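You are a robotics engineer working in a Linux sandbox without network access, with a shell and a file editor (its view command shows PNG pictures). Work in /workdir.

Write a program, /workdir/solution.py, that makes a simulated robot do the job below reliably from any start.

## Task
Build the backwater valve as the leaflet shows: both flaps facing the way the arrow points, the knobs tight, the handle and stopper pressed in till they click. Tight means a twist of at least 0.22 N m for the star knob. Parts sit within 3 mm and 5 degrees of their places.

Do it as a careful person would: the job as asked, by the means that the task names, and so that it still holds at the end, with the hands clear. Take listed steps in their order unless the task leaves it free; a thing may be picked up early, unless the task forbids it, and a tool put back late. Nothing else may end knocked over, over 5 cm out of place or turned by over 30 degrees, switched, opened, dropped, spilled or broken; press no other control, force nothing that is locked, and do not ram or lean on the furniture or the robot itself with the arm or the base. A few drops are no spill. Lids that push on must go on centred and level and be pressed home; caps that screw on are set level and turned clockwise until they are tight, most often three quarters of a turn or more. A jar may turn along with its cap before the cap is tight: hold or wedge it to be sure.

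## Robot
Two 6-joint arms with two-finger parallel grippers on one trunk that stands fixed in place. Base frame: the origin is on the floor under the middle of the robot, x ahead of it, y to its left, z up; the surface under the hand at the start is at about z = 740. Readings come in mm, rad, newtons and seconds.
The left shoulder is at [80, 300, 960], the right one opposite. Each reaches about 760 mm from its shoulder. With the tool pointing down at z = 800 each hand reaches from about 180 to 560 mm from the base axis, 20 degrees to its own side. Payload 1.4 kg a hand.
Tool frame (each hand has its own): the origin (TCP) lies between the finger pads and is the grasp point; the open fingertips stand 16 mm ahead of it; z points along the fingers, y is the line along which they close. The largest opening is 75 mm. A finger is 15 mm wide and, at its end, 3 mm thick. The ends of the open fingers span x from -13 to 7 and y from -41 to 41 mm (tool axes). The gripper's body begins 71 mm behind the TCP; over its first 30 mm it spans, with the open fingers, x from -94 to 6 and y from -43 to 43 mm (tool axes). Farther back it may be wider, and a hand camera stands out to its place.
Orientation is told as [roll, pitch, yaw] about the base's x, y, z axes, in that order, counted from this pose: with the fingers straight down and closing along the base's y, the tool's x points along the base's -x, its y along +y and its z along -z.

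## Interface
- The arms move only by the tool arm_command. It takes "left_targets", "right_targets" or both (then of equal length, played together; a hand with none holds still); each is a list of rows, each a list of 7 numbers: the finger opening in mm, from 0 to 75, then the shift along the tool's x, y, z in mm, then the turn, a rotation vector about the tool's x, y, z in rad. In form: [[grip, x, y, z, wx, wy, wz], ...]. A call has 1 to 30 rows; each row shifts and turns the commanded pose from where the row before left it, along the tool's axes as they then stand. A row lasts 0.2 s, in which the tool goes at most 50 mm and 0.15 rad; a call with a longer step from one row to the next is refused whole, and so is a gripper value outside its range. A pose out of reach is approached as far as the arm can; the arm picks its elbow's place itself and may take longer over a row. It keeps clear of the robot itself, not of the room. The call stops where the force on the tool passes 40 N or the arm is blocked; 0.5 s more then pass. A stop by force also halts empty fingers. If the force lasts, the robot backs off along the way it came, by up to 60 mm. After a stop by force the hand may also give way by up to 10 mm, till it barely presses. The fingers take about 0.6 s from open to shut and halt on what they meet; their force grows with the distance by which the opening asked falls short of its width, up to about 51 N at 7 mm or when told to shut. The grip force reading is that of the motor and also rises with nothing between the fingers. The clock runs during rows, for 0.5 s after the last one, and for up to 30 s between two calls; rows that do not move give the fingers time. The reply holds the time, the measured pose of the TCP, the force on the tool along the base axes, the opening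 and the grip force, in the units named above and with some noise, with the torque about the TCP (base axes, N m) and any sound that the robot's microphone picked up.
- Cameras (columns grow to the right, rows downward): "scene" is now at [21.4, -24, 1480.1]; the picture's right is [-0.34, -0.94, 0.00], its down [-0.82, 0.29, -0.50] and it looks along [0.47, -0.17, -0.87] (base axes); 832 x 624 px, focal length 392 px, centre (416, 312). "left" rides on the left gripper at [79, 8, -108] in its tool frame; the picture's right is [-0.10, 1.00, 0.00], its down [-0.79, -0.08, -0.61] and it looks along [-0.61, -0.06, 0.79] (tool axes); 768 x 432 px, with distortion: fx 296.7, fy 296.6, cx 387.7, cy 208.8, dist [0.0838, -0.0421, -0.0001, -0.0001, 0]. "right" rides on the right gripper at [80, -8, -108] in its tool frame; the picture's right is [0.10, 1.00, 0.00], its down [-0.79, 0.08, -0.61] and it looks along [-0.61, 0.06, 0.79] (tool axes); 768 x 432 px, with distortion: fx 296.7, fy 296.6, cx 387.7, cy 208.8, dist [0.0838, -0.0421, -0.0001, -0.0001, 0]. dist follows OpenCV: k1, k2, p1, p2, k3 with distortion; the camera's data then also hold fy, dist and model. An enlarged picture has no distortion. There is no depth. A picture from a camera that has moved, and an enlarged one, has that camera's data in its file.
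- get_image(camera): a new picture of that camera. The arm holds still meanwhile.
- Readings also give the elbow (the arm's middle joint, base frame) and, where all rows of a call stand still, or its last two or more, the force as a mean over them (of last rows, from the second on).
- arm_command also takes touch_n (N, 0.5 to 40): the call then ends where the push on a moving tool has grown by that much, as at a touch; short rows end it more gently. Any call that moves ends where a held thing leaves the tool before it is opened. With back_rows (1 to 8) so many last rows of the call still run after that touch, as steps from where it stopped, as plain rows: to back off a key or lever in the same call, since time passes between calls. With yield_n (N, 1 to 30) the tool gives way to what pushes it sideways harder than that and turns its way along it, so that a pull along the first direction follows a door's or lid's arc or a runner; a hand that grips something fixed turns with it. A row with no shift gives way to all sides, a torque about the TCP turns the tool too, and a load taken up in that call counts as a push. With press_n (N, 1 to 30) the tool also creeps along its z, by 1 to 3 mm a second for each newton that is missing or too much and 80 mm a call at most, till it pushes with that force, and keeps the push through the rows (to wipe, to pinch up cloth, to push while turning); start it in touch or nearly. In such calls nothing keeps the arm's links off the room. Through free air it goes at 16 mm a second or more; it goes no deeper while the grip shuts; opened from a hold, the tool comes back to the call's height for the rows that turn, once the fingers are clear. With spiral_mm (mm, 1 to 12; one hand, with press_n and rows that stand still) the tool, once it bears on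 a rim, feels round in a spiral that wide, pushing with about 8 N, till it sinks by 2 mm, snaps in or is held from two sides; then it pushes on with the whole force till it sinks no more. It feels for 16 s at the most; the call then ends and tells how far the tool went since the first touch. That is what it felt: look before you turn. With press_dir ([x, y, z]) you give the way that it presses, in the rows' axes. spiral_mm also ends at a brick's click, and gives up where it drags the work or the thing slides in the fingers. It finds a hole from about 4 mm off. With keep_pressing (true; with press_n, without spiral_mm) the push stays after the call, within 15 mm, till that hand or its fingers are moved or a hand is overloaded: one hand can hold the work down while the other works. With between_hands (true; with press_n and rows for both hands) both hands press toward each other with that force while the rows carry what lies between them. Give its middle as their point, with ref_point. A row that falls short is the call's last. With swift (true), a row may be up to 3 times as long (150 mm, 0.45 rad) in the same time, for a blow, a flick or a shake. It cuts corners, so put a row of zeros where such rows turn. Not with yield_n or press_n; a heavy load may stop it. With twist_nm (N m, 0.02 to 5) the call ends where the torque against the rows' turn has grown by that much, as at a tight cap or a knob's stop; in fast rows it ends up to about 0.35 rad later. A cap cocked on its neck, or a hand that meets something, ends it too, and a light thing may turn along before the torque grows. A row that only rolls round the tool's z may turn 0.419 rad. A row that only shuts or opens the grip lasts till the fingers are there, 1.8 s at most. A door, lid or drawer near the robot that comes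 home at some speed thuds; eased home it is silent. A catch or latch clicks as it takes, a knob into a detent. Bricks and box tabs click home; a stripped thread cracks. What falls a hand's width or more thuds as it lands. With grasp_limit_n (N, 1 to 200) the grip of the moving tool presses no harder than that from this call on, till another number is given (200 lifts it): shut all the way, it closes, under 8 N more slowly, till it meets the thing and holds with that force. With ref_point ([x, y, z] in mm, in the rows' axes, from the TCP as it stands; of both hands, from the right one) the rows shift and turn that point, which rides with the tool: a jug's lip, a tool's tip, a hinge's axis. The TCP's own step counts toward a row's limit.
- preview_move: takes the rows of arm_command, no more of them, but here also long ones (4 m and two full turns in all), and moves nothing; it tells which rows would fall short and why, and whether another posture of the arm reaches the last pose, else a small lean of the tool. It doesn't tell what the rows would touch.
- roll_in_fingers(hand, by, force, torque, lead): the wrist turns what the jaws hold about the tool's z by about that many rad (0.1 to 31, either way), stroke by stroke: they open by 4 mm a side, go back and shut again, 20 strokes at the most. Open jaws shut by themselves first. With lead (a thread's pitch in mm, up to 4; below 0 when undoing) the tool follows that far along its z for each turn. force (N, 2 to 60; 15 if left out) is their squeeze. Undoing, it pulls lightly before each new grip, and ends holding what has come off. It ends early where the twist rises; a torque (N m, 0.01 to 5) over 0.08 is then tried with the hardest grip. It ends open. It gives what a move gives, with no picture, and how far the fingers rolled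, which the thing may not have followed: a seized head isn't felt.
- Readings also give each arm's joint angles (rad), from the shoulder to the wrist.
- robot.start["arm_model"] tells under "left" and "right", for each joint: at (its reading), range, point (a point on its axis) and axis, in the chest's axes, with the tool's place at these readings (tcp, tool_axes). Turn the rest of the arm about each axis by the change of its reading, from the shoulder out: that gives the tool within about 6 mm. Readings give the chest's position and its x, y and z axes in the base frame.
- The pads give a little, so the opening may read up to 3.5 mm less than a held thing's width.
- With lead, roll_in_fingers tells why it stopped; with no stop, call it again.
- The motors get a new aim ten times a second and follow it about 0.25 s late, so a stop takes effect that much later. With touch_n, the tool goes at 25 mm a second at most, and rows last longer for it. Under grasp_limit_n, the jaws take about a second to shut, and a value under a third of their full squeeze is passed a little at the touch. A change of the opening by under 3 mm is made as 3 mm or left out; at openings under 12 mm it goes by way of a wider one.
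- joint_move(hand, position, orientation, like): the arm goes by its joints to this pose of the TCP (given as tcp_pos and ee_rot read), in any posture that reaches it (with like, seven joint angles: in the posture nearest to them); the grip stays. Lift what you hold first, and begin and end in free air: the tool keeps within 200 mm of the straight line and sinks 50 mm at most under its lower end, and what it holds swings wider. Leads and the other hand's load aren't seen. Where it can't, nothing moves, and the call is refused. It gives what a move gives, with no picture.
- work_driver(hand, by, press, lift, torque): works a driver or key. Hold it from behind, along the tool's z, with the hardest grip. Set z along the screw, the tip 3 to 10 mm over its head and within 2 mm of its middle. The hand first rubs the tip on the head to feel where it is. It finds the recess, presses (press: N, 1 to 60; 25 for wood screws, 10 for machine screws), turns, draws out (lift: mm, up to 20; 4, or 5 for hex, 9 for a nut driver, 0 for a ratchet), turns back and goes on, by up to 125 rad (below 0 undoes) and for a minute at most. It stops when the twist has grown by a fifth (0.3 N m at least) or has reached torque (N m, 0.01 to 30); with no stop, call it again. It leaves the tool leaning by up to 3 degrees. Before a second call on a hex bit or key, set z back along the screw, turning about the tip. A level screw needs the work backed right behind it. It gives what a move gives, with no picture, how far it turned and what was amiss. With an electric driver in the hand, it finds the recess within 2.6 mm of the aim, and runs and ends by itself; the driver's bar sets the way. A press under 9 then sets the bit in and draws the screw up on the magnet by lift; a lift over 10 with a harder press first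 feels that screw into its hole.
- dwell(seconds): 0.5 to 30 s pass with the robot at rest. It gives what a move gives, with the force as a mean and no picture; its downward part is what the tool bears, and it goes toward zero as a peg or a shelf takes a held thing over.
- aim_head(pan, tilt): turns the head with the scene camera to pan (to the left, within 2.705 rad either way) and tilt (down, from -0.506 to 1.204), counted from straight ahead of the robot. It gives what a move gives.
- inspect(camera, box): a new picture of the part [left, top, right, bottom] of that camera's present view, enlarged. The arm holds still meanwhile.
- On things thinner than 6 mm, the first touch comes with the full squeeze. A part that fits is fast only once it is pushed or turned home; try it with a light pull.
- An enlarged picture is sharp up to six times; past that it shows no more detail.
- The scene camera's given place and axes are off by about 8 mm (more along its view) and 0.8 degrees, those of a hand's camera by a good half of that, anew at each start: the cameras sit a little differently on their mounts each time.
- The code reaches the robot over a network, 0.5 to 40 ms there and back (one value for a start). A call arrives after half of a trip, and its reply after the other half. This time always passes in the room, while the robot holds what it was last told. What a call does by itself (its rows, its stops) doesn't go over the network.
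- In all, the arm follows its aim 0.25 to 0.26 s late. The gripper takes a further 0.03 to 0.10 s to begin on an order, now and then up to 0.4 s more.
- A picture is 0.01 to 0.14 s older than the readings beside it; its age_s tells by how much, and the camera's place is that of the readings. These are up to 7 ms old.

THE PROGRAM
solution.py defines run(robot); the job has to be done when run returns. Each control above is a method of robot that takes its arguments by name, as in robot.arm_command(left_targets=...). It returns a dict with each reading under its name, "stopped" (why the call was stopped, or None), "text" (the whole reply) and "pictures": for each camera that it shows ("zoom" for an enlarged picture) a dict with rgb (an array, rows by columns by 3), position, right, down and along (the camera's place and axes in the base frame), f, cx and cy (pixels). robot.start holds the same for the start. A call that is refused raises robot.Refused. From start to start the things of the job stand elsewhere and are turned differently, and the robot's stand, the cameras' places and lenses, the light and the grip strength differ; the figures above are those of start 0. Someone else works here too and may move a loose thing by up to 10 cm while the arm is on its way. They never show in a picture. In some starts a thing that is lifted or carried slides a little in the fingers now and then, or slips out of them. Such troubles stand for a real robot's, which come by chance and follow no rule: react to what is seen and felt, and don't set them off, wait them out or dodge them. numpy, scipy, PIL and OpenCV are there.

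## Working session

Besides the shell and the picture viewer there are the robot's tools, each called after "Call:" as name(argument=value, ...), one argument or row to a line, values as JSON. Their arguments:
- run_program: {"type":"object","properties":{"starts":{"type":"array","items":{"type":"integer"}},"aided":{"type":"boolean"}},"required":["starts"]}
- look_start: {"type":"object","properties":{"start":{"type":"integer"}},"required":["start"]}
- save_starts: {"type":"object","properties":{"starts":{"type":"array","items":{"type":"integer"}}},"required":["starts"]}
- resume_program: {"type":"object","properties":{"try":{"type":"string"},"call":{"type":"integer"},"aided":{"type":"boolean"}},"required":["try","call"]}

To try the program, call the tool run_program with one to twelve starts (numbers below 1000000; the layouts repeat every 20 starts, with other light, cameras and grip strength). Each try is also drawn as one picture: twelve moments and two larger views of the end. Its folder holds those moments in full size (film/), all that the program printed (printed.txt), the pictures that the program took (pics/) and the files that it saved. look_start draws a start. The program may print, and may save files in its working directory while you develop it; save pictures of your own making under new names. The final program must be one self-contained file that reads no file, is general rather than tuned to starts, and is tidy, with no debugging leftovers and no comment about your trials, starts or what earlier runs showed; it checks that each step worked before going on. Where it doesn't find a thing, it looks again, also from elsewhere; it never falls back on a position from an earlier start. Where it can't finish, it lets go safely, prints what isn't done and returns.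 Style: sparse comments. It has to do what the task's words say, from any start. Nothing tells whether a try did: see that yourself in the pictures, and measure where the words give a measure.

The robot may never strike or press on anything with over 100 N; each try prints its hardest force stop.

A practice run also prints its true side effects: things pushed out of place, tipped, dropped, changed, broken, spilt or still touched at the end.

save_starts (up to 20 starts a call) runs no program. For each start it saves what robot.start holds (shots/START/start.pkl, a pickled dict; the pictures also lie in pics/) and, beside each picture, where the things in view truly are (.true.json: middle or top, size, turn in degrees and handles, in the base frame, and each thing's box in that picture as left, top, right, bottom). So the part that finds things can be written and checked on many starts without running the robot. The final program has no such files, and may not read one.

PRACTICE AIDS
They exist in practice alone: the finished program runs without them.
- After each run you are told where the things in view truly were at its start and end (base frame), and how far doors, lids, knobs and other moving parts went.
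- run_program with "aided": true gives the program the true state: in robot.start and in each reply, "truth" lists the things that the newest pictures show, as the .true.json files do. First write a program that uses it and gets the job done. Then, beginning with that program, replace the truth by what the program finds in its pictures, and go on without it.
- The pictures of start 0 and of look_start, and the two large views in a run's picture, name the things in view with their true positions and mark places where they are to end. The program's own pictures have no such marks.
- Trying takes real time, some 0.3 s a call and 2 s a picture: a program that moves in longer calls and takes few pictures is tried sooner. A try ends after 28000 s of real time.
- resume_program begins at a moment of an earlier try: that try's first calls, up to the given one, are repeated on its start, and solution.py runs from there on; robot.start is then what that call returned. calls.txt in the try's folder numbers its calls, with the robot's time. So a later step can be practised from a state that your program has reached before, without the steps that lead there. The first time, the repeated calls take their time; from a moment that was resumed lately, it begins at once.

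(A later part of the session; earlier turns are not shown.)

```bash
cd /workdir; cat src/plan.py; cat src/job.py
```

```text
# ---------------------------------------------------------------- grips and how to chain them

Grip = collections.namedtuple("Grip", "T width opening cost")
Kind = collections.namedtuple("Kind", "grips lift middle spare spin", defaults=(10, 0))
EXTRA_LEG = 2.0
MAKESHIFT, ANYHOW = 1.5, 4.0  # the costs of grips that are only good for picking up what has fallen
ROOM, SCANT_ROOM = 2.0, -1.2  # the shapes are drawn generously, so a thing in a tight spot is still tried for
MEETING_ROOM = ((230, -260, 810), (600, 260, 1150))


def pinch(tip, R, width, cost=0.0, spare=14.0):
    """The grip that has the fingertips at this point of a thing."""
    return Grip(pose(vec(*tip) - 14 * R[:, 2], R), width, min(OPEN, width + spare), cost)


def tip_drop(lean):
    return 2 * math.cos(lean) + 6.5 * abs(math.sin(lean))


def angles(first, last, step):
    return np.radians(np.arange(first, last + 0.1, step))


def gate_grips():
    for yaw, lean in itertools.product((0, math.pi), angles(-90, 90, 7.5)):
        for depth, cost in ((7, 0.0), (1, 0.5))[:1 + (abs(lean) > 1)]:
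            tip = rz(yaw) @ vec(depth * math.sin(lean), 0, 118.5 + tip_drop(lean))
            yield pinch(tip, tool_axes(yaw, lean), 44, cost)
    for yaw, lean, depth in itertools.product((0, math.pi), angles(97.5, 142.5, 7.5), (4, 1, -2)):
        yield pinch(rz(yaw) @ vec(depth, 0, 127.5), tool_axes(yaw, lean), 44, 1.4 - depth / 5)
    for yaw, lean in itertools.product((-math.pi / 2, math.pi / 2), angles(-60, 75, 15)):
        yield pinch(rz(yaw) @ vec(10 * math.sin(lean), 0, 111.5 + tip_drop(lean)), tool_axes(yaw, lean), 14)
    for y, z, off, flip in itertools.product((-41, 41), (22, 97), angles(-45, 45, 7.5), (0, math.pi)):
        inward = math.atan2(-math.copysign(1, y), math.copysign(1, z - 60))
        yield pinch((0, y, z), tool_axes(math.pi / 2, inward + off) @ rz(flip), 6, 0.4, 20)


def gasket_grips():
    for lean, flip, side in itertools.product(angles(0, 82.5, 7.5), (0, math.pi), (-1, 1)):
        z, flat, edge_on = tip_drop(lean) - 5.5, lean > 0.8, 0.85 < lean < 1
        for y in (-40, -20, 0, 20, 40):
            yield pinch((96 * side, y, z), tool_axes(math.pi / 2 + flip, lean), 28, (y / 50) ** 2 + flat + edge_on, 12)
        for x in () if flat else (-30, 0, 30):
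            yield pinch((x, 77 * side, z), tool_axes(flip, lean), 26, (x / 50) ** 2, 12)
        for along in (-30, 0, 30) if lean < 0.7 else ():
            yield pinch((96 * side, along, z + 7), tool_axes(math.pi / 2 + flip, lean), 28, 3 + lean, 12)
            yield pinch((along, 77 * side, z + 7), tool_axes(flip, lean), 26, 3 + lean, 12)


def lid_grips():
    for lean, flip, y in itertools.product(angles(-15, 52.5, 7.5), (0, math.pi), (-20, 0)):
        tip = vec(BAR, 0, 12 + tip_drop(lean)) + rz(flip) @ vec(0, y + 14 * math.sin(lean), 0)
        yield pinch(tip, tool_axes(math.pi / 2 + flip, lean), 14, abs(y) / 30, 20)
    for lean, yaw in itertools.product(angles(0, 45, 15), angles(0, 345, 15)):
        swivel = 6 * math.cos(yaw) ** 4
        yield pinch((TEST, 0, 10.5 + tip_drop(lean)), tool_axes(yaw, lean), 36, 3.0 + swivel)
        yield pinch((LOCK, 0, 10.5 + tip_drop(lean)), tool_axes(yaw, lean), 23, 3.5 + swivel)
    for side, slant, flip in itertools.product(angles(0, 270, 90), angles(-30, 30, 15), (0, math.pi)):
        yield pinch(rz(side) @ vec(-74, 0, 4) * (1.27, 1, 1), tool_axes(side + slant, math.pi / 2) @ rz(math.pi / 2 + flip), 8, 5.0, 20)


def grips_through_hole():
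    """For the lid on its back: one finger in the TEST hole, the other round the edge."""
    for lean, flip in itertools.product(angles(0, 45, 7.5), (0, math.pi)):
        yield pinch((-93, 0, 9 - tip_drop(lean)), rx(math.pi) @ tool_axes(math.pi / 2 + flip, lean), 38, 5.0, 8)


def grips_from_below(depth, width):
    """For a round part that has landed on its head."""
    for lean, yaw in itertools.product(angles(0, 45, 15), angles(0, 330, 30)):
        yield pinch((0, 0, depth - tip_drop(lean)), rx(math.pi) @ tool_axes(yaw, lean), width, MAKESHIFT)


def knob_grips():
    for lean, yaw in itertools.product(angles(-15, 52.5, 7.5), angles(0, 354, 6)):
        across = LOBE_AT * np.sin(np.arange(5) * FIFTH - yaw)
        tip = rz(yaw) @ vec(4 * math.sin(lean) - 4 * math.cos(lean), (across.max() + across.min()) / 2, 6 + tip_drop(lean))
        askew = abs(wrap(yaw - math.pi / 2, FIFTH / 2)) > 0.05
        yield pinch(tip, tool_axes(yaw, lean), np.ptp(across) + 2 * LOBE, 0.3 * askew + 0.2 * abs(lean))
    for lean, yaw in itertools.product(angles(-120, 120, 15), angles(0, 342, 18)):
        across, R = LOBE_AT * np.sin(np.arange(5) * FIFTH - yaw), tool_axes(yaw, lean)
        if not -0.3 < lean < 0.9:
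            yield pinch(rz(yaw) @ vec(0, (across.max() + across.min()) / 2, 18.7) + 6 * R[:, 2], R, np.ptp(across) + 2 * LOBE, MAKESHIFT)
    yield from grips_from_below(9.0, 18)


def handle_grips():
    for lean, flip in itertools.product(angles(-180, 172.5, 7.5), (0, math.pi)):
        R = tool_axes(math.pi / 2 + flip, lean)
        for depth in (7, 3, 0):
            yield pinch(vec(0, 0, 48.5) + R @ vec(1, 0, depth), R, 56, (7 - depth) / 8, 12)
        for z in (15, 9):
            yield pinch(vec(0, 0, z) + R @ vec(1, 0, 5), R, 11, 2.5 - z / 10)
        R = rx(math.pi / 2) @ tool_axes(flip, lean)
        for x in (-21, 21):
            yield pinch(vec(x, 0, 48.5) + R @ vec(1, 0, 4), R, 16.5, 1.2)


def stopper_grips():
    for lean, yaw in itertools.product(angles(-15, 52.5, 7.5), angles(0, 345, 15)):
        yield pinch((0, 0, 18 + tip_drop(lean)), tool_axes(yaw, lean), 26, spare=18)
    for lean, yaw in itertools.product(angles(-105, 105, 15), angles(0, 345, 15)):
        if not -0.3 < lean < 0.9:
            yield pinch(13 * UP + 7 * tool_axes(yaw, lean)[:, 2], tool_axes(yaw, lean), 35, MAKESHIFT)
    for lean, flip in itertools.product(angles(0, 345, 15), (0, math.pi)):
        R = rx(math.pi / 2) @ tool_axes(flip, lean)
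        yield pinch(16 * UP + 5 * R[:, 2], R, 32, MAKESHIFT)
    yield from grips_from_below(8.0, 24)


def fits_round(shape, grip):
    openings = (grip.opening, grip.width + 7)[:1 + (shape is HANDLE)]
    return all(shape.clearance(apply(grip.T, hand_shape("left", round(opening)).cloud)) > 1.2 + 2 * k for k, opening in enumerate(openings))


def grips_anyhow(thing):
    """Pinches across a small part as it happens to lie; it may turn as the fingers close."""
    points = apply(thing.T, thing.shape.cloud)
    for yaw, lean in itertools.product(angles(0, 345, 15), angles(0, 52.5, 7.5)) if thing.shape in (KNOB, HANDLE, STOPPER) else ():
        R, middle = tool_axes(yaw, lean), points.mean(0)
        across = (points - middle) @ R[:, 1]
        grip = pinch(middle + 5 * R[:, 2] + R[:, 1] * (across.max() + across.min()) / 2, R, np.ptp(across), ANYHOW, 8)
        grip = grip._replace(T=inv(thing.T) @ grip.T)
        if fits_round(thing.shape, grip):
            yield grip


@functools.lru_cache(None)
def kind_of(shape):
    """How a shape is handled: its grips, the lift that frees it, its middle, the spare opening, and how it may spin in a grip."""
    kind = {GATE: Kind(gate_grips, 50, 62 * UP), GASKET: Kind(gasket_grips, 25, 0 * UP), LID: Kind(lid_grips, 25, 5 * UP),
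            KNOB: Kind(knob_grips, 30, 15 * UP, 17, 0.12), HANDLE: Kind(handle_grips, 35, 40 * UP), STOPPER: Kind(stopper_grips, 35, 16 * UP)}[shape]
    return kind._replace(grips=[grip for grip in kind.grips() if fits_round(shape, grip)] + [*grips_through_hole()] * (shape is LID))


def backed(T, by=BACK_OFF, up=1.0):
    """Tool poses drawn back along the fingers, and up."""
    way = up * UP - T[..., :3, 2]
    return shifted(T, way * by / np.linalg.norm(way, axis=-1, keepdims=True))


def lift_off(arm, thing, T, way, obstacles):
    """The shift that lifts a gripped thing, and the room for it: straight up, or else the way the hand came."""
    for shift in kind_of(thing.shape).lift * np.array([UP, way])[:1 + (way[2] > 0.6 and thing.shape is not GATE)]:
        room = min(arm.room_at(shifted(T, share * shift), obstacles, 50) for share in (0.5, 1))
        if room > 2:
            break
    return shift, room


def strain(margin):
    return np.where(margin > 0.035, 1.5 * np.clip(1 - margin / 0.35, 0, 1) ** 3, np.inf)


class NoWay(Trouble):
    """No chain of holds does it."""


class Planner:
    """Finds the holds that take a thing to a goal: one, or more by way of the bench or from hand to hand.

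    A hold is a number that stands for an arm and a grip. A goal is a cost and the poses that the thing passes through."""

    def __init__(self, cell, thing, goals, more_grips=()):
        self.cell, self.thing, self.goals, self.kind = cell, thing, goals, kind_of(thing.shape)
        self.holder = next((arm for arm in cell.arms if arm.held is thing), None)
        self.grips = [*self.kind.grips, *more_grips]
        if self.holder:
            self.grips.append(self.holder.hold._replace(T=inv(self.holder.grasp)))
        self.G = np.array([g.T for g in self.grips])
        self.slack = 0.045 * (np.arange(len(self.G)) == len(self.G) - 1) * bool(self.holder)  # a hold that is had already is not given up lightly
        self.obstacles = cell.obstacles(without=[thing])
        self.cost = np.tile([g.cost for g in self.grips], 2)
        unfit = np.where((self.cost == MAKESHIFT) & (thing.shape in (KNOB, STOPPER)), np.inf, 0)
        self.put = np.array([cost + unfit + self.strains(np.array(poses)).max(0) for cost, poses in goals])
        self.places = [thing.T]
        self.rest = self.resting(self.places)
        for arm, T in cell.missed:
            alike = (np.abs(thing.T @ self.G - T) < (0.2, 0.2, 0.2, 25)).all((1, 2))
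            self.rest[0] += 3 * np.outer([other is arm for other in cell.arms], alike).ravel()
        self.swap, self.checked = None, {}

    def hold(self, h):
        return self.cell.arms[h // len(self.grips)], self.grips[h % len(self.grips)]

    def strains(self, poses, change=lambda T: T, slack=0.0):
        parts = (change(some[:, None] @ self.G) for some in batches(poses, 100))
        return np.block([[strain(arm.margins(T) + slack + self.slack) for arm in self.cell.arms] for T in parts])

    def resting(self, places):
        poses = np.array(places)
        corners = np.concatenate(hand_shape("left", OPEN).corners)
        lowest = np.array([(poses[:, 2] @ G @ np.c_[corners, np.ones(len(corners))].T).min(1) for G in self.G]).T
        cost = np.maximum.reduce([self.strains(poses), np.minimum(self.strains(poses, backed, 0.02) / 2, 1.0),
                                  self.strains(poses, lambda T: shifted(T, self.kind.lift * UP), 0.03) / 2])
        return np.where(np.tile(lowest, 2) > TABLE + 0.2, cost, np.inf)

    def add_bench(self):
        self.places += self.cell.free_places(self.thing)
        self.rest = np.r_[self.rest[:1], self.resting(self.places)[1:]]

    def add_air(self):
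        rng, n, field = np.random.default_rng(1), len(self.grips), Field(self.obstacles)
        middles = rng.uniform(*MEETING_ROOM, (60000, 3))
        middles = middles[(field(middles) > 70) & (rng.exponential(1.5, len(middles)) > self.cell.hazard(middles) - 1)][:6000]
        self.air = np.array([pose(p - R @ self.kind.middle, R) for p, R in zip(middles, Rotation.random(len(middles), rng).as_matrix())])
        twist = self.air[:, 2, :3] @ np.cross(self.G[:, :3, 1], self.kind.middle - self.G[:, :3, 3]).T / 60
        self.aloft = np.maximum(self.strains(self.air), self.strains(self.air, lambda T: backed(T, 60, 0))) + np.tile(twist ** 2, 2)
        hand, (k, h) = np.r_[spread_out(hand_shape("left", 40).cloud, 14), [WRIST_IN_TOOL - 100 * UP]], np.nonzero(self.aloft < 20)
        room = np.concatenate([field(carried(self.air[k[some]] @ self.G[h[some] % n], hand)).min(1) for some in batches(np.arange(len(k)), 5000)])
        self.aloft[k, h] += np.where(room > 38, self.cell.hazard(middles)[k] / 5, np.inf)
        self.aloft[field(carried(self.air, spread_out(self.thing.shape.cloud, 12))).min(1) < 38] = np.inf
        like = np.exp(-8 * self.aloft)
        pairs = -np.log(like[:, :n].T @ like[:, n:] + 1e-300) / 8
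        self.swap = np.full((2 * n, 2 * n), np.inf)
        self.swap[:n, n:] = np.where(pairs < 20, np.maximum(pairs, 0), np.inf)
        self.swap[n:, :n] = self.swap[:n, n:].T

    # ---- checks, made only for the steps that a chain would use

    def room_to_take(self, h, P, least):
        arm, grip = self.hold(h)
        T = P @ grip.T
        room = arm.room_at(T, self.obstacles, grip.opening)
        if room > least:
            way, out = arm.way_out(T, self.obstacles + [(self.thing.shape, P)], grip.opening)
            room = min(room, out, lift_off(arm, self.thing, T, way, self.obstacles)[1])
        return 1.0 if room > 1 and self.cell.missed and arm.barred(T) else room

    def room_to_put(self, h, k):
        arm, grip = self.hold(h)
        tools = [P @ grip.T for P in self.goals[k][1]]
        return min(arm.room_at(T, self.obstacles, grip.width + self.kind.spare - 2) for T in tools + [backed(tools[-1], 40)])

    def room_between(self, a, b):
        (giver, g), (taker, t) = self.hold(a), self.hold(b)
        pairs = [(g.T, g.width, backed(t.T, d, 0), t.opening) for d in (0, 30)]
        pairs += [(backed(g.T, d, 0), g.width + 8, t.T, t.width) for d in (0, 30)]
        room = 60.0
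        for A, wide_a, B, wide_b in pairs:
            if room > 4:
                room = min(room, giver.shape(wide_a).clearance(apply(inv(A) @ B, taker.shape(wide_b).cloud), within=15))
        return min(room, *(self.thing.shape.clearance(apply(backed(x.T, d, 0), taker.shape(x.opening).cloud)) + 3
                           for x in (g, t) for d in (15, 35))) if room > 4 else room

    def meeting(self, a, b):
        (giver, g), (taker, t) = self.hold(a), self.hold(b)
        cost = self.aloft[:, a] + self.aloft[:, b]
        for k in np.argsort(cost)[:12]:
            P = self.air[k]
            load = apply(inv(g.T), self.thing.shape.cloud)
            if np.isfinite(cost[k]) and giver.room_at(P @ g.T, self.obstacles, g.opening, load) > 30:
                links = giver.bodies(giver.joints_for(P @ g.T)[0])[1:]
                if min(taker.room_at(backed(P @ t.T, d, 0), self.obstacles + links, t.opening) for d in (0, 60)) > 20:
                    return P

    def passes(self, step):
        """Checks a step; one that fails is struck out, and one with little room costs more."""
        if step not in self.checked:
            what, h, k = step
            table, at = {"place": (self.rest, (k, h)), "put": (self.put, (k, h)), "pass": (self.swap, (h, k))}[what]
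            least, had = SCANT_ROOM if (what, k) == ("place", 0) else ROOM, self.slack[h % len(self.grips)] > 0
            room = (self.room_to_take(h, self.places[k], least) if what == "place" else
                    self.room_to_put(h, k) + 1.2 * had if what == "put" else self.room_between(h, k) - 2)
            self.checked[step] = self.meeting(h, k) if what == "pass" and room > least else room
< truncated lines 268-470 >
...acing[:, 0] - run, facing @ ry(-rise)) @ pose((110, 0, 0))
            touched = [apply(inv(edge), P)[1] for P in (foot - run, foot + push - end)]
            for wide, aside in sorted((max(abs(y - aside) for y in touched), aside) for aside in range(-150, 151, 6)):
                points, back = apply(edge, GASKET.cloud + (0, aside, 0)), end - 20 * way
                legs = [(points, end, obstacles), (points, lift, obstacles + [(thing.shape, thing.T)]), (points + back, lift, obstacles)]
                if wide < 72 and all(self.free_along(*leg, 7) for leg in legs):
                    for P in (edge @ pose((0, aside, 0), rx(flip)) @ pose(-1.5 * UP) for flip in (0, math.pi)):
                        shifts = [lift, 0, end, back, back + lift, *(np.linspace(0 * end, end, 9) - 5 * UP)]
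                        yield off / 8 + (slant / rad(35)) ** 2 + (wide / 70) ** 2, [shifted(P, shift) for shift in shifts]
                    break

    def fetch(self, name):
        """Pushes a part to where a hand can take it, with the gasket, which has the length for that; tells whether there was a way."""
        thing, gasket = self.things[name], self.locate("gasket")
        goals = list(itertools.islice(self.sweeps(thing, gasket), 1600))
        if not goals:
            return False
        arm, poses = self.bring(gasket, goals)
        self.other(arm).retire()
        arm.travel(poses[0] @ inv(arm.grasp))
        view = arm.look()
        self.regard(arm, view)
        self.set_by_valve(arm, view, apply(arm.place(), TIPS))
        self.things.pop(name, None)
        for P in poses[:5]:
            if arm.glide(P @ inv(arm.grasp), 35):
                raise Trouble(f"the {arm.name} arm was stopped behind the {name}")
        self.regard(arm)
        self.locate(name)
        return True

    def fetch_all(self):
        for name in (*KNOBS, "handle", "stopper"):
            for _ in range(5):
                try:
                    if name not in self.things or self.within_reach(self.things[name]) or not self.fetch(name):
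                        break
                except Trouble as why:
                    print(f"{why}; trying again")
                    self.recover()
                    self.locate("gasket")

    # ---- parts that are set in

    def set_in(self, name, seat, goals, lead, short, play):
        thing = self.locate(name, seat, play)
        if not self.near(thing, seat, 2.5):
            arm, poses = self.put(thing, goals, lead, short)
            seat = shifted(poses[-1], (seat[2, 3] - poses[-1][2, 3]) * UP)
            self.unhand(arm)
            self.leave(arm)
        self.check(name, seat, play)

    def fit_gate(self, name, x):
        goals = [((end - FLOOR) / 40, [self.at(x, 0, z) for z in (22, 8, end)]) for end in np.arange(FLOOR, -85, 10.5)]
        self.set_in(name, self.at(x, 0, FLOOR), goals, GATE_FOOT, 25, GATE_PLAY)

    def fit_cover(self, name, level, release, turns):
        if name == "gasket":
            self.fetch_all()
        goals = [(0, [self.at(0, 0, z, a) for z in (42, STUD_TOP + 5, release)]) for a in turns]
        self.set_in(name, self.at(0, 0, level), goals, HOLES, 4, COVER_PLAY)
        self.built.append(name)
        self.model_valve()

    # ---- knobs

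    def hold_in_place(self, thing, goals):
        """Grips a part on the valve so that the hand can take it through a goal's poses; returns the arm and those."""
        for _ in range(3):
            (_, arm, grip), (_, poses) = Planner(self, thing, goals).solve(direct=True)
            if self.grab(thing, arm, grip):
                return arm, poses
        raise Trouble(f"no hold on the {thing.name}")

    def start_thread(self, arm, first, axis):
        """Turns the held knob a little under a light push, and pulls lightly to feel that the thread has it; returns the turn."""
        arm.send([arm.aim_for(turned(first, rz(-a), axis), -RUB * UP, axis) for a in np.linspace(0, 0.4, 6)], twist_nm=SNUG)
        turn = -rotvec(arm.place() @ inv(first))[2]
        T = turned(first, rz(-turn), axis)
        for by in (9, 15):
            arm.glide(shifted(T, by * UP), 30)
            if (arm.place() - T)[2, 3] < 0.62 * by:
                arm.glide(T, 30)
                arm.held = None
                return turn
        raise Trouble(f"the {arm.held.name} has not caught the thread")

    def fit_strokes(self, arm, T, axis, stroke):
        """How far behind this pose the strokes best begin, and with what change of lean, for reach and for room."""
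        obstacles, opening = self.obstacles(arm), arm.hold.width + kind_of(KNOB).spare

        def cost(back, lean):
            margin = min(arm.joints_for(turned(leaned(T, lean, axis), rz(back - a), axis))[1] for a in (0, stroke))
            poses = [turned(leaned(T, lean + 0.035, axis), rz(back - a), axis) for a in np.linspace(0, stroke, 9)]
            room = min(arm.room_at(P, obstacles, opening) for P in poses)
            return max(0.25 - margin, 0) + 0.03 * np.clip(4 - room, 0, 10) + 0.1 * abs(back) + 0.2 * abs(lean)

        return min(itertools.product(np.arange(-0.3, min(stroke - 0.42, 0.4), 0.06), (0, -0.05, -0.1, -0.15)), key=lambda x: cost(*x))

    def tighten(self, arm, knob, arc, at, stroke):
        """Nudges a knob that is down on until it twice holds enough twist, beyond what the open hand's friction shows."""
        opening, axis, ahead = arm.grip, knob.T[:3, 3], min(at + 0.25, stroke + NUDGE)

        def turn(start, end, **options):
            aims = [arm.aim_for(T) for T in arc(start, end, 0.05)]
            if arm.send(aims + aims[-1:] * 2, **options):
                raise Trouble(f"the {arm.name} hand is blocked at the {knob.name}")
            return arm.twist_about(axis)

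        friction, twists = max(turn(at, ahead, twist_nm=FIRM), 0), [0.0]
        turn(ahead, at)
        while min(twists[-2:]) < TIGHT and len(twists) <= 10:
            if at + NUDGE / 2 > stroke:
                arm.fingers(opening)
                turn(at, at - FIFTH / 2)
                at -= FIFTH / 2
            if arm.grip:
                arm.fingers(0)
            twists.append(turn(at, at + NUDGE) - friction)
            at, knob.T = at + NUDGE, turned(knob.T, rz(-NUDGE), axis)
        arm.fingers(opening)
        if min(twists[-2:]) < TIGHT:
            raise Trouble(f"the {knob.name} does not hold its twist")
        return min(twists[-2:])

    def screw(self, arm, stud, height, stroke):
        """Turns the held knob down stroke by stroke until it is tight, and opens the hand; returns the twist that it holds."""
        knob, width, across = arm.held, arm.hold.width, inv(arm.grasp)[:3, 1]
        T = self.at(*stud, height, yaw_of(inv(self.body.T) @ knob.T)) @ inv(arm.grasp)
        askew = (math.atan2(across[1], across[0]) + 0.1) % (FIFTH / 2) - 0.1
        axis, sunk, firm = self.at(*stud, height)[:3, 3], 0.0, 0
        back, lean = self.fit_strokes(arm, shifted(T, (KNOB_LEVEL - height) * UP), self.at(*stud, KNOB_LEVEL)[:3, 3], stroke)
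        first, done = turned(T, rz(back), axis), back + self.start_thread(arm, T, axis)

        def arc(start, end, step):
            T = shifted(first, -min(sunk, height - KNOB_LEVEL) * UP)
            return [turned(T, rz(-a), axis) for a in np.linspace(start, end, int(abs(end - start) / step) + 2)[1:]]

        for _ in range(round(20 * math.pi / stroke)):
            aims = [arm.aim_for(T) for T in arc(done, stroke, 0.05 if firm else 0.14)]
            stop = arm.send(aims + aims[-1:], twist_nm=FIRM if firm else SNUG)
            reached = -rotvec(arm.place() @ inv(first))[2]
            sunk += PITCH * (reached - done) / (2 * math.pi)
            knob.T = self.at(*stud, max(height - sunk, KNOB_LEVEL), yaw_of(inv(self.body.T) @ arm.place() @ arm.grasp))
            if stop and "torque" not in stop:
                raise Trouble(f"the {arm.name} arm was stopped at the {knob.name}: {stop}")
            arm.fingers(width + kind_of(KNOB).spare)
            if stop and firm:
                if height == THREAD_START and sunk < height - KNOB_LEVEL - 0.6:
                    raise Trouble(f"the {knob.name} sticks before it is down")
                return self.tighten(arm, knob, arc, reached, stroke)
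            done, firm = (reached, 2) if stop else (askew, max(firm - 1, 0))
            if not stop:
                first = leaned(first, lean, axis)
                poses = arc(stroke, done, 0.14)
                arm.send([arm.aim_for(T) for T in poses + poses[-1:]])
                arm.settle(poses[-1], 2.0, tries=1)
                arm.grasp, askew, lean = inv(poses[-1]) @ knob.T, 0.0, 0.0
            arm.fingers(0)
            if abs(arm.opening - width) > 4:
                del self.things[knob.name]
                raise Trouble(f"the {knob.name} is no longer on its stud")
        raise Trouble(f"the {knob.name} does not get tight")

    def fit_knob(self, name, stud):
        seat = self.at(*stud, KNOB_LEVEL)
        knob = self.locate(name, shifted(seat, 4 * UP), ROUND_PLAY)
        if self.near(knob, seat, 9, 6):
            arm, poses = self.hold_in_place(knob, [(cost, strokes(knob.T, stroke)) for cost, stroke in STROKES])
            height = min(knob.T[2, 3] - FLANGE, THREAD_START)
        else:
            goals = [(cost, [self.at(*stud, z, a) for z in (40, STUD_TOP + 4, THREAD_START)] + strokes(self.at(*stud, KNOB_LEVEL, a), stroke))
                     for a in angles(0, 348, 12) for cost, stroke in STROKES]
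            (arm, poses), height = self.put(knob, goals, SHAFT, 6), THREAD_START
            self.work_in(arm, poses[2], RUB)
        twist = self.screw(arm, stud, height, gap(poses[-9], poses[-1])[1])
        self.leave(arm)
        self.check(name, pose(seat[:3, 3], knob.T[:3, :3]), ROUND_PLAY)
        print(f"The {name} holds {twist:.2f} N m.")

    # ---- parts that click in

    def heard_click(self):
        return any(sound in self.heard for sound in ("click", "snap"))

    def press(self, thing, seat):
        """Pushes the part down with shut fingers, harder each time, until it clicks."""
        top = apply(seat, thing.shape.bounds[1] * UP)
        arm, T, *_ = self.pressing_pose(thing, [top], [0 * UP])
        high = max((thing.T - seat)[2, 3], 5) + 6
        self.other(arm).retire()
        arm.fingers(0)
        arm.travel(shifted(T, max(high + 12, 45) * UP))
        view = arm.look(thing.corners(), 90)
        self.set_by_valve(arm, view, top)
        fit = find_edges(thing.shape, thing.T, [view.without(thing.name)], HANDLE_PLAY * 1.5, spacing=3)
        if thing.shape is HANDLE and fit.support > 0.5 and abs(turn_to(seat, fit.T)) > TRUE:
            thing.T = pose(thing.T[:3, 3], fit.T[:3, :3])
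            raise Trouble("the handle stands askew")
        arm.glide(shifted(T, high * UP), 40)
        arm.settle(shifted(T, high * UP), 1.0)
        arm.glide(T, 20, touch_n=12)
        for force in PUSHES:
            aim = arm.aim_for(T, -force * UP, top)
            if self.heard_click() or arm.send([blend(arm.aim, aim, share) for share in (0.25, 0.5, 0.75, 1, 1)]):
                break
        arm.glide(T, 60)
        arm.glide(shifted(T, 45 * UP), 60)
        arm.retire()

    def straighten(self, handle, seat):
        right = turned(handle.T, rz(turn_to(seat, handle.T)), handle.T[:3, 3])
        arm, _ = self.hold_in_place(handle, [(0, [handle.T, right])])
        self.regard(arm)
        arm.glide(turned(arm.place(), rz(turn_to(seat, handle.T)), handle.T[:3, 3]), 30)
        self.unhand(arm)
        self.draw_back(arm)

    def fit_plug(self, name, x, depth, turns, play):
        boss = self.things["lid"].T @ pose((x, 0, BOSS_TOP))
        seat = shifted(boss, -depth * UP)
        thing = self.locate(name, seat, play)
        if not self.near(thing, seat, depth - 3, 6):
            self.heard = ""
            goals = [(0, [boss @ pose((0, 0, z), rz(a)) for z in (20, 4, 2 - depth)]) for a in turns]
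            arm, _ = self.put(thing, goals, SHAFT, 0.4 * depth)
            self.unhand(arm)
            self.draw_back(arm)
            thing.T = pose((*seat[:2, 3], max(thing.T[2, 3], seat[2, 3] + 2)), rz(yaw_of(thing.T)))
        elif thing.shape is HANDLE and not self.heard_click() and abs(turn_to(seat, thing.T)) > TRUE:
            self.straighten(thing, seat)
        if not self.heard_click():
            self.press(thing, seat)
        self.park()
        self.check(name, seat, play)
        if not self.heard_click():
            raise Trouble(f"the {name} did not click")

    # ---- the whole

    def steps(self):
        yield from ((name, self.fit_gate, x) for name, x in zip(GATES, SLOTS))
        yield "gasket", self.fit_cover, 0.0, 9.5, (0, math.pi)
        yield "lid", self.fit_cover, LID_LEVEL, LID_LEVEL, (0,)
        yield from ((name, self.fit_knob, stud) for name, stud in zip(KNOBS, STUDS))
        yield "handle", self.fit_plug, LOCK, 29.6, (0, math.pi), HANDLE_PLAY
        yield "stopper", self.fit_plug, TEST, 11.5, angles(0, 345, 15), ROUND_PLAY

    def recover(self):
        for arm in sorted(self.arms, key=lambda arm: bool(arm.held)) * 2:
            with contextlib.suppress(Trouble):
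                self.clear_off(arm)

    def persist(self, step, *arguments, tries=12):
        for left in reversed(range(tries)):
            try:
                return step(*arguments)
            except Trouble as why:
                if not left:
                    raise
                print(f"{why}; trying again")
                self.recover()

    def number_knobs(self):
        """The knob farthest behind the body goes on first, while no other is in the arm's way."""
        for name, knob in zip(KNOBS, sorted(map(self.things.get, KNOBS), key=lambda knob: -(inv(self.body.T) @ knob.T)[1, 3])):
            knob.name, self.things[name] = name, knob

    def build(self):
        self.persist(self.survey, tries=4)
        self.number_knobs()
        for name, step, *arguments in self.steps():
            self.before = self.head.look()
            self.persist(step, name, *arguments)
            self.done.append(name)

    def give_up(self):
        """Puts back what a hand holds, or failing that sets it down, and parks the arms."""
        self.recover()
        for thing in [arm.held for arm in self.arms if arm.held]:
            with contextlib.suppress(Trouble):
                self.lay(self.bring(thing, [(0, [shifted(thing.home, kind_of(thing.shape).lift * UP), thing.home])])[0], thing.home)
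        for arm in self.arms:
            if arm.held:
                with contextlib.suppress(Trouble):
                    self.set_down(arm)
        self.recover()


def run(robot):
    job = Job(robot)
    try:
        job.build()
        print("The valve is built.")
    except Trouble as why:
        print(f"Stopped: {why}. Not done: {', '.join(name for name, *_ in job.steps() if name not in job.done)}.")
        job.give_up()
```

```bash
cd /workdir; cat b.sh; cat tmp/e61.py; cat tmp/ld.py; ls -t tmp | head -20; ls runs/057_start215 runs/051_start208 runs/048_start108| head -60; cat src/dev.py 2>/dev/null | head -120
```

```text
#!/bin/bash
# dev build; optional extra file
/workdir/build.sh "geo vis parts hand way arm sur plan act job dev" $1
def run(robot):
    resume(robot, '/workdir/runs/057_start215/state_677.pkl', ['knob 4', 'handle', 'stopper'])
import os,sys;os.environ['MODS']='geo vis parts hand way arm sur plan act job'
exec(open('/workdir/dv.py').read());exec(open('/workdir/src/dev.py').read())
DEV['file']=open('/dev/null','w')
class R0: start=None; Refused=Exception
def state(path):
    c=restore(R0,path); DEV['cell']=None; return c
note=lambda *a,**k:None
q9.py
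q8.py
m1.png
e62.py
e61.py
q7.py
e60.py
q6.py
m.png
probe3.py
probe2.py
probe.py
gates.png
ends51.png
ends49.png
a.txt
b.txt
q5.py
q4.py
q3.py
runs/048_start108:
calls.txt
film
film.png
log.txt
n0008_find_body_BODY.pkl
n0008_way_BODY.pkl
n0010_way_LEAFLET.pkl
n0011_way_LID.pkl
n0012_way_GASKET.pkl
n0013_way_GATE.pkl
n0014_way_GATE.pkl
n0015_way_KNOB.pkl
n0016_way_KNOB.pkl
n0017_way_KNOB.pkl
n0018_way_HANDLE.pkl
n0019_way_STOPPER.pkl
n0020_way_BLOCK.pkl
n0020_way_GATE.pkl
n0022_sight_fingers_shape.pkl
n0023_sight_body_BODY.pkl
n0025_sight_body_BODY.pkl
n0028_sight_body_BODY.pkl
n0030_sight_body_BODY.pkl
n0032_sight_body_BODY.pkl
n0034_sight_body_BODY.pkl
n0037_sight_body_BODY.pkl
n0039_sight_body_BODY.pkl
n0043_sight_fingers_shape.pkl
n0044_sight_body_BODY.pkl
n0046_sight_body_BODY.pkl
n0048_sight_body_BODY.pkl
n0050_sight_body_BODY.pkl
n0052_sight_body_BODY.pkl
n0055_sight_body_BODY.pkl
n0057_sight_body_BODY.pkl
n0059_sight_body_BODY.pkl
n0063_way_KNOB.pkl
n0066_review_BLOCK.pkl
n0066_review_GASKET.pkl
n0066_review_GATE.pkl
n0066_review_HANDLE.pkl
n0066_review_KNOB.pkl
n0066_review_LEAFLET.pkl
n0066_review_LID.pkl
n0066_review_STOPPER.pkl
n0069_spot_GATE.pkl
n0071_spot_GATE.pkl
n0078_regard_GATE.pkl
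n0081_regard_GATE.pkl
n0085_spot_GATE.pkl
n0088_spot_GATE.pkl
n0099_set_by_valve_BODY.pkl
n0100_gauge_GATE.pkl
n0100_set_by_valve_BODY.pkl
n0104_set_by_valve_BODY.pkl
n0105_gauge_GATE.pkl
n0105_set_by_valve_BODY.pkl
n0107_set_by_valve_BODY.pkl
n0108_gauge_GATE.pkl


# ================================================================ DEV ONLY
import pickle, os, sys, time, traceback, resource
deg = math.degrees
np.set_printoptions(precision=2, suppress=True, linewidth=220)
DEV = dict(calls=0, depth=0, t0=time.time(), cpu=time.process_time(), sim=0, cell=None, truth={}, text='', file=None, pics=0)
def log(*a):
    if DEV['file'] is None: DEV['file'] = open('log.txt', 'a')
    print(f"{DEV['calls']:4d} {DEV['sim']:5.0f}s", '  ' * DEV['depth'] + ' '.join(str(x) for x in a), file=DEV['file'], flush=True)
def fmt(x): return np.r_[x[:3], np.degrees(x[3:])]
def name_of(o): return next((n for n, v in globals().items() if v is o), 'shape')
def local(T):
    c = DEV['cell']
    return T if c is None or c.body is None else inv(c.body.T) @ T
def brief(o):
    if isinstance(o, (Thing, Camera)): return o.name
    if isinstance(o, np.ndarray) and o.shape == (4, 4):
        T = local(o); return f"<{T[0,3]:.1f},{T[1,3]:.1f},{T[2,3]:.1f} y{deg(yaw_of(T)):.0f} t{deg(tilt_of(T)):.0f}>"
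    if isinstance(o, np.ndarray): return str(o.round(2)) if o.size < 8 else '[..]'
    if type(o).__name__ == 'Grip': return f"w{o.width:.0f}({np.round(apply(o.T,(0,0,14))).astype(int).tolist()} {deg(math.acos(max(-1, min(1, -o.T[2,2])))):.0f})".replace(', ', ',')
    if type(o).__name__ == 'Sort': return name_of(o.shape)
    if isinstance(o, Fit): return f"fit{o.support:.2f}/{o.count}"
    if isinstance(o, (float, np.floating)): return f'{o:.2f}'
    if isinstance(o, (list, tuple)): return '(' + ' '.join(map(brief, o[:8])) + ')'
    if isinstance(o, (str, int, bool, np.bool_, np.integer)) or o is None: return str(o)[:90]
    return '.'
def overlay(name, view, items, sp=4):
    im = view.rgb.copy()
    for k, (s, T) in enumerate(items):
        if s.lines:
            for u, v in view.edges_of(s, T, sp)[1]: im[int(round(v)), int(round(u))] = [(0, 255, 0), (0, 255, 255), (255, 0, 255)][k % 3]
    cv2.imwrite(f"{name}.jpg", im[..., ::-1], [cv2.IMWRITE_JPEG_QUALITY, 90])
class Pk(pickle.Pickler):
    def persistent_id(s, o):
        if o is s.robot: return 'robot'
        if isinstance(o, (Shape, type)) or type(o).__name__ == 'Sort':
            for n, v in globals().items():
                if v is o: return n
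class Un(pickle.Unpickler):
    def persistent_load(s, n): return s.robot if n == 'robot' else globals()[n]
def dump(path, o):
    with open(path, 'wb') as f:
        p = Pk(f); p.robot = DEV['cell'].robot; p.dump(o)
def checkpoint(tag):
    keep, DEV['cell'].before = DEV['cell'].before, None; dump(f"state_{DEV['calls']}.pkl", DEV['cell']); DEV['cell'].before = keep; log(f"=== CHECKPOINT {tag} real {time.time() - DEV['t0']:.0f}s cpu {time.process_time() - DEV['cpu']:.0f}s pics {DEV['pics']} rss {resource.getrusage(resource.RUSAGE_SELF).ru_maxrss // 1024} MB")
def restore(robot, path):
    u = Un(open(path, 'rb')); u.robot = robot; DEV['cell'] = u.load(); DEV['cell'].missed = []; DEV['calls'] = int(path.split('_')[-1][:-4])
    return DEV['cell']
def noted(path):
    u = Un(open(path, 'rb')); u.robot = None; d = u.load(); v = d['view']; rgb = cv2.imdecode(v.rgb, 1)
    d['view'] = View(dict(rgb=rgb, f=v.f, cx=v.c[0] + .5, cy=v.c[1] + .5), v.T); d['view'].blocks = v.blocks; d['view'].free = d['view'].free & (rgb.max(2) > 0)
    return d
def note(tag, view, shape, fit, **kw):
    overlay(f"o{DEV['calls']:04d}_{tag}", view, [(shape, fit.T)])
    v = copy.copy(view); v.tone = v.free = None; v.maps = {}; v.rgb = cv2.imencode('.png', view.rgb)[1]
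    dump(f"n{DEV['calls']:04d}_{tag}.pkl", dict(view=v, shape=shape, fit=fit, **kw))
def traced(cls, name, after=None, quiet=False):
    if cls is None or not hasattr(cls, name): return
    inner = getattr(cls, name)
    def outer(self, *a, **kw):
        head = f"{getattr(self, 'name', '')[:1].upper()} {name} {' '.join(map(brief, a))} {' '.join(k + '=' + brief(v) for k, v in kw.items())}".strip()
        if not quiet: log(head)
        DEV['depth'] += 1; t = time.process_time()
        try: r = inner(self, *a, **kw)
        except Trouble as e:
            log('TROUBLE in', name, ':', e); raise
        finally: DEV['depth'] -= 1
        t = time.process_time() - t
        if quiet or r is not None or after: log(head if quiet else '`' + name, '->', brief(r), after(self, r, *a) if after else '', f'cpu {t:.1f}' if t > 1.5 else '')
        return r
    setattr(cls, name, outer)
def status(arm, *_):
    return f"| at {apply(local(arm.place()), (0, 0, 0)).round(1)} lag {(arm.read[:3, 3] - arm.aim[:3, 3]).round(1)} open {arm.opening} F {arm.force.round(0)}"
_best = Planner.best
def dev_best(self):
    r = _best(self); self.total = r[0]; return r
Planner.best = dev_best
_twist = Arm.twist_about
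def dev_twist(self, p):
    t = _twist(self, p); log(f'TWIST {t:.2f} open {self.opening} yaw {deg(yaw_of(local(self.place()))):.1f} F {self.force.round(0)} Tq {self.torque}'); return t
Arm.twist_about = dev_twist
_call = Cell.call
def dev_call(self, tool, **kw):
    DEV['calls'] += 1; DEV['cell'] = self; DEV['pics'] += tool in ('inspect', 'get_image')
    robot = self.robot
    class Spy:
        Refused = robot.Refused
        def __getattr__(s, n):
            def f(**k):
                r = getattr(robot, n)(**k); DEV['sim'] = r.get('time_s', DEV['sim']); DEV['text'] = r['text']
                t = r.get('truth') or []
                if t: DEV['truth'] = t.get('things', []) if isinstance(t, dict) else t
                if r.get('stopped'): log('   STOPPED', r['stopped'][:200])
                for line in r['text'].split('\n'):
                    if any(w in line.lower() for w in ('heard', 'out of reach', 'fell short', 'left the')): log('   TEXT', line[:200])
                return r
            return f
    self.robot = Spy()
    try: return _call(self, tool, **kw)
    finally: self.robot = robot
Cell.call = dev_call
_find_edges = find_edges
def find_edges(shape, T, views, loose, centre=None, *a, **kw):
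    fit = _find_edges(shape, T, views, loose, centre, *a, **kw)
    tag = sys._getframe(1).f_code.co_name
    if DEV['cell'] is not None and tag not in ('tumble', '<listcomp>') or DEV['cell'] is not None and sys._getframe(2).f_code.co_name != 'tumble' and tag != 'tumble':
        log(f"~ {tag} {name_of(shape)} sup {fit.support:.2f} n {fit.count} moved", fmt(twist_between(T, fit.T, fit.centre)).round(1))
        note(tag + '_' + name_of(shape), views[0], shape, fit, prior=T, loose=loose)
    return fit
_round = right_way_round
def right_way_round(sort, fit, view):
    f = _round(sort, fit, view)
    log(f"~ way {name_of(sort.shape)} sup {f.support:.2f} n {f.count} share", np.round(view.share(sort.shape, f.T, view.colour(sort.colour)), 2), brief(f.T))
    note('way_' + name_of(sort.shape), view, sort.shape, f)
    return f
def true_check(c):
    for t in c.things.values():
        if t.name in SORTS: log('  thing', t.name, brief(t.T), t.middle().round(1), f'yaw {deg(yaw_of(t.T)):.1f}', getattr(t, 'tone', ''))
    log('  body', c.body.T[:3, 3].round(1), f'{deg(yaw_of(c.body.T)):.2f}')
```

```bash
cd /workdir; sed -n '/def passes/,$p' src/plan.py; sed -n '1,/def fetch(self/p' src/job.py
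```

```text
    def passes(self, step):
        """Checks a step; one that fails is struck out, and one with little room costs more."""
        if step not in self.checked:
            what, h, k = step
            table, at = {"place": (self.rest, (k, h)), "put": (self.put, (k, h)), "pass": (self.swap, (h, k))}[what]
            least, had = SCANT_ROOM if (what, k) == ("place", 0) else ROOM, self.slack[h % len(self.grips)] > 0
            room = (self.room_to_take(h, self.places[k], least) if what == "place" else
                    self.room_to_put(h, k) + 1.2 * had if what == "put" else self.room_between(h, k) - 2)
            self.checked[step] = self.meeting(h, k) if what == "pass" and room > least else room
            extra = np.inf if room <= least or self.checked[step] is None else np.interp(room, (SCANT_ROOM, 1, ROOM, 5), (16, 4, 0.3, 0))
            table[at] += extra
            return extra == 0
        return True

    # ---- search

    def first_hold(self):
        """The cost, the arm and the grip of the best hold on the thing where it is."""
        while True:
            h = int(np.argmin(self.rest[0] + self.cost))
            if np.isinf(self.rest[0, h]) or self.passes(("place", h, 0)):
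                return self.rest[0, h] + self.cost[h], *self.hold(h)

    def chain(self):
        direct = self.put.min(0)
        value, by_bench, by_air = self.cost + direct, np.full(len(direct), np.inf), np.full(len(direct), np.inf)
        for _ in range(3 if len(self.places) > 1 or self.swap is not None else 0):
            if len(self.places) > 1:
                onward = (self.rest[1:] + value).min(1)
                by_bench = (self.rest[1:] + onward[:, None]).min(0) + EXTRA_LEG
            if self.swap is not None:
                by_air = (self.swap + value).min(1) + 1.5 * EXTRA_LEG
            value = self.cost + np.minimum.reduce([direct, by_bench, by_air])
        if self.holder:
            h = (self.cell.arms.index(self.holder) + 1) * len(self.grips) - 1
            total, steps = value[h], []
        else:
            h = int(np.argmin(self.rest[0] + value))
            total, steps = self.rest[0, h] + value[h], [("place", h, 0)]
        while np.isfinite(total) and len(steps) < 12:
            way = np.argmin([direct[h], by_bench[h], by_air[h]])
            if way == 0:
                return total, steps + [("put", h, int(np.argmin(self.put[:, h])))]
            if way == 1:
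                k = 1 + int(np.argmin(self.rest[1:, h] + onward))
                after = int(np.argmin(self.rest[k] + value))
                steps += [("place", h, k), ("place", after, k)]
            else:
                after = int(np.argmin(self.swap[h] + value))
                steps.append(("pass", h, after))
            h = after
        return np.inf, None

    def best(self):
        for _ in range(2500):
            total, steps = self.chain()
            if steps is None or all([self.passes(step) for step in steps]):
                return total, steps
        return np.inf, None

    def solve(self, direct=False):
        """Steps: ("take", arm, grip), ("lay", pose), ("pass", pose, arm, grip) and at last ("put", goal's poses)."""
        total, steps = self.best()
        for widen, bound in ((self.add_bench, 1.5 * EXTRA_LEG), (self.add_air, 4 * EXTRA_LEG)):
            if total > bound and not direct:
                widen()
                total, steps = self.best()
        if steps is None:
            raise NoWay(f"no way found to bring the {self.thing.name} to its place")
        holding, plan = bool(self.holder), []
        for step in steps:
            what, h, k = step
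            if what == "place":
                plan.append(("lay", self.places[k]) if holding else ("take", *self.hold(h)))
                holding = not holding
            else:
                plan.append(("put", self.goals[k][1]) if what == "put" else ("pass", self.checked[step], *self.hold(k)))
        return plan


# ---------------------------------------------------------------- the job

HOLES = np.array([(x, y, 0) for x, y in STUDS])
SHAFT, GATE_FOOT = np.array([(0, 0, 0), (0, 0, 12.0)]), np.array([(0, -62, 0), (0, 62, 0), (0, 0, 40.0)])
LID_LEVEL, KNOB_LEVEL, THREAD_START, PITCH = 3.0, 11.0, 18.0, 1.25
SQUARE, TRUE = rad(4.4), rad(2.6)  # how far a part may be turned on its seat, and the handle before it is pressed
SNUG, FIRM, TIGHT = 0.25, 0.36, 0.3  # N m: where the turning hand stops, first and second, and what a knob has to hold at rest
NUDGE = 0.08  # rad
STROKES = ((0.0, FIFTH), (0.7, FIFTH / 2))
# How a part may lie off its seat: along x, y and z (mm), and about them (rad).
GATE_PLAY, COVER_PLAY = vec(0.7, 0.7, 6, 0.02, 0.02, 0.01), vec(1.5, 1.5, 6, 0.02, 0.02, 0.01)
HANDLE_PLAY, ROUND_PLAY = vec(1.5, 1.5, 6, 0.007, 0.007, 0.05), vec(1.5, 1.5, 6, 0.007, 0.007, 0.3)
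SLIDES_AT, RUN_UP = rad(4), 40.0  # a pushed part goes nearly square to what pushes it, which is set down so far (mm) behind its middle
PUSHES = (4, 10, 16, 22, 28, 34, 42)


def strokes(P, turn):
    return [P @ pose(R=rz(-a)) for a in np.linspace(0, turn, 9)]


def leaned(T, by, axis):
    """A tool pose on a knob with its foot at axis, leaning so much more."""
    return turned(T, rot(-by * T[:3, 1]), axis + 19 * UP)


def turn_to(seat, T):
    """The least turn that brings the handle's bar in line."""
    return wrap(yaw_of(seat) - yaw_of(T), math.pi)


class Job(Hands):
    def __init__(self, robot):
        super().__init__(robot)
        self.done = []

    def at(self, x, y, z, turn=0.0):
        return self.body.T @ pose((x, y, z), rz(turn))

    def loose(self):
        return [name for name in SORTS if name in self.things and name not in self.done and not self.holder(self.things[name])]

    def near(self, thing, seat, high, wide=3.5):
        """Whether a thing that no hand holds is at its seat, or up to so far over it."""
        off = thing.T[:3, 3] - seat[:3, 3]
        return not self.holder(thing) and math.hypot(*off[:2]) < wide and -4 < off[2] < high and tilt_of(thing.T) < 0.15

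    def valve_views(self, points):
        """Close views of these points on the valve: from the head, then from the hands."""
        yield self.head.look(points, 25)
        for arm in sorted(self.arms, key=lambda arm: math.dist(arm.kin.base, points[0])):
            for q in [] if arm.held else self.near_views(arm, points.mean(0), 200, 0.6, self.obstacles(arm), 55, 2)[:1]:
                arm.travel(q, 50)
                view = arm.look(np.r_[points, self.at(0, 0, 0)[None, :3, 3]], 70)
                self.set_by_valve(arm, view, points.mean(0))
                arm.retire()
                yield view

    def examine(self, name, seat, play):
        """Looks for a part on or near its seat, and tells whether it sits right."""
        sort, is_round = SORTS[name], play is ROUND_PLAY
        corners, thing = np.concatenate(sort.shape.corners), self.things.pop(name, None) or Thing(name, sort.shape, seat)
        for view in (view.without(name) for view in self.valve_views(apply(seat, corners))):
            fit = find_edges(sort.shape, seat, [view], play, keep=5, spacing=3)
            if fit.support > 0.5 and coloured(sort, fit.T, view, 0.4):
                thing.T, self.things[name] = fit.T, thing
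                right = pose(seat[:3, 3], rz(yaw_of(fit.T if is_round else seat)))
                off = thing.corners() - apply(right, corners)
                level = -5 < off[:, 2].min() and off[:, 2].max() < 2.6
                if level and np.linalg.norm(off[:, :2], axis=1).max() < 3 and gap(fit.T, right)[1] < SQUARE:
                    if not is_round:
                        thing.T = fit_edges(sort.shape, fit.T, [view], play * (1, 1, 0.02, 0.05, 0.05, 1), 3, prior=right, spacing=3).T
                    return True
        return False

    def locate(self, name, seat=None, play=None):
        """Brings what is known of the bench up to date, and returns the part."""
        self.park()
        self.forget_views()
        if name not in self.things and seat is not None:
            self.examine(name, seat, play)
        self.scan(self.head, [other for other in self.loose() if self.things[other].T[2, 3] < TABLE + 80])
        self.search(NEEDED)
        if name not in self.things:
            raise Trouble(f"the {name} was not found")
        return self.things[name]

    def check(self, name, seat, play):
        if not self.examine(name, seat, play):
            raise Trouble(f"the {name} does not sit in its place")

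    def model_valve(self):
        self.valve = Shape()
        for thing in map(self.things.get, self.built):
            self.valve.add(thing.shape, inv(self.body.T) @ thing.T)

    # ---- parts that no hand can get at

    def within_reach(self, thing, shift=0.0, most=3.5):
        """Whether the thing, shifted so, can be taken when the lid is on."""
        obstacles = self.obstacles(without=[thing, *map(self.things.get, ("gasket", "lid"))])
        return self.cost_to_take(thing, shift, obstacles + [(LID, self.at(0, 0, LID_LEVEL))]) < most

    def free_along(self, points, way, obstacles, room):
        moved = np.concatenate([points + share * way for share in np.linspace(0, 1, int(np.linalg.norm(way) / 15) + 2)])
        return all(shape.clearance(apply(inv(T), moved), within=room + 1) > room for shape, T in obstacles)

    def pushes(self, thing):
        """Straight shifts towards where the thing can well be taken, each with how far off it still ends, with room for a next one."""
        obstacles, points, found = self.obstacles(without=[thing]), thing.corners(), []
        grid = vec(*itertools.product(range(-260, 261, 20), range(-260, 261, 20), [0]))
        grid = grid[(np.linalg.norm(grid, axis=1) < 262) & (self.margin(thing.middle() + grid) > 80)]
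        good = [shift for shift in grid if self.free_along(points + shift, 0 * shift, obstacles, 10) and self.within_reach(thing, shift, 1.0)]

        def off(shift):
            """A way back towards the robot counts threefold, as it is the hard one."""
            ways = np.array(good) - shift
            return np.sort(np.linalg.norm(ways, axis=1) - 2 * np.minimum(ways @ unit(thing.middle() * (1, 1, 0)), 0))[:7].mean()

        for way in (rz(a)[:, 0] for a in angles(0, 350, 10) if good):
            free = itertools.takewhile(lambda far: self.free_along(points, (far + 10) * way, obstacles, 6), range(30, 261, 15))
            offs = [off(0 * way)] + [off(far * way) for far in list(free)]
            found += [(offs[k], (15 + 15 * k) * way) for k in range(1, np.argmin(offs) + 1) if offs[k] < offs[0] - 15]
        return sorted((push for push in found if self.free_along(points + push[1], 0 * push[1], obstacles, 25)), key=lambda push: push[0])

    def sweeps(self, thing, gasket):
        """Goals that take the gasket, upright, down behind the thing, along and up again; past the fifth, poses only ask for room."""
        obstacles, foot = self.obstacles(without=[thing, gasket]), thing.middle() * (1, 1, 0) + (TABLE + 6) * UP
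        for (off, push), slant, rise in itertools.product(self.pushes(thing), angles(-50, 50, 5), angles(60, 110, 10)):
            drift = slant - np.clip(slant, -SLIDES_AT, SLIDES_AT)
            way, facing, lift = rz(-drift) @ unit(push), rz(math.atan2(push[1], push[0]) + slant - drift), 50 * UP
            run, end = (way * far / math.cos(slant) for far in (RUN_UP - 18, RUN_UP - 18 + push @ facing[:, 0]))
            edge = pose(foot - 18 * facing[:, 0] - run, facing @ ry(-rise)) @ pose((110, 0, 0))
            touched = [apply(inv(edge), P)[1] for P in (foot - run, foot + push - end)]
            for wide, aside in sorted((max(abs(y - aside) for y in touched), aside) for aside in range(-150, 151, 6)):
                points, back = apply(edge, GASKET.cloud + (0, aside, 0)), end - 20 * way
                legs = [(points, end, obstacles), (points, lift, obstacles + [(thing.shape, thing.T)]), (points + back, lift, obstacles)]
                if wide < 72 and all(self.free_along(*leg, 7) for leg in legs):
                    for P in (edge @ pose((0, aside, 0), rx(flip)) @ pose(-1.5 * UP) for flip in (0, math.pi)):
                        shifts = [lift, 0, end, back, back + lift, *(np.linspace(0 * end, end, 9) - 5 * UP)]
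                        yield off / 8 + (slant / rad(35)) ** 2 + (wide / 70) ** 2, [shifted(P, shift) for shift in shifts]
                    break

    def fetch(self, name):
```

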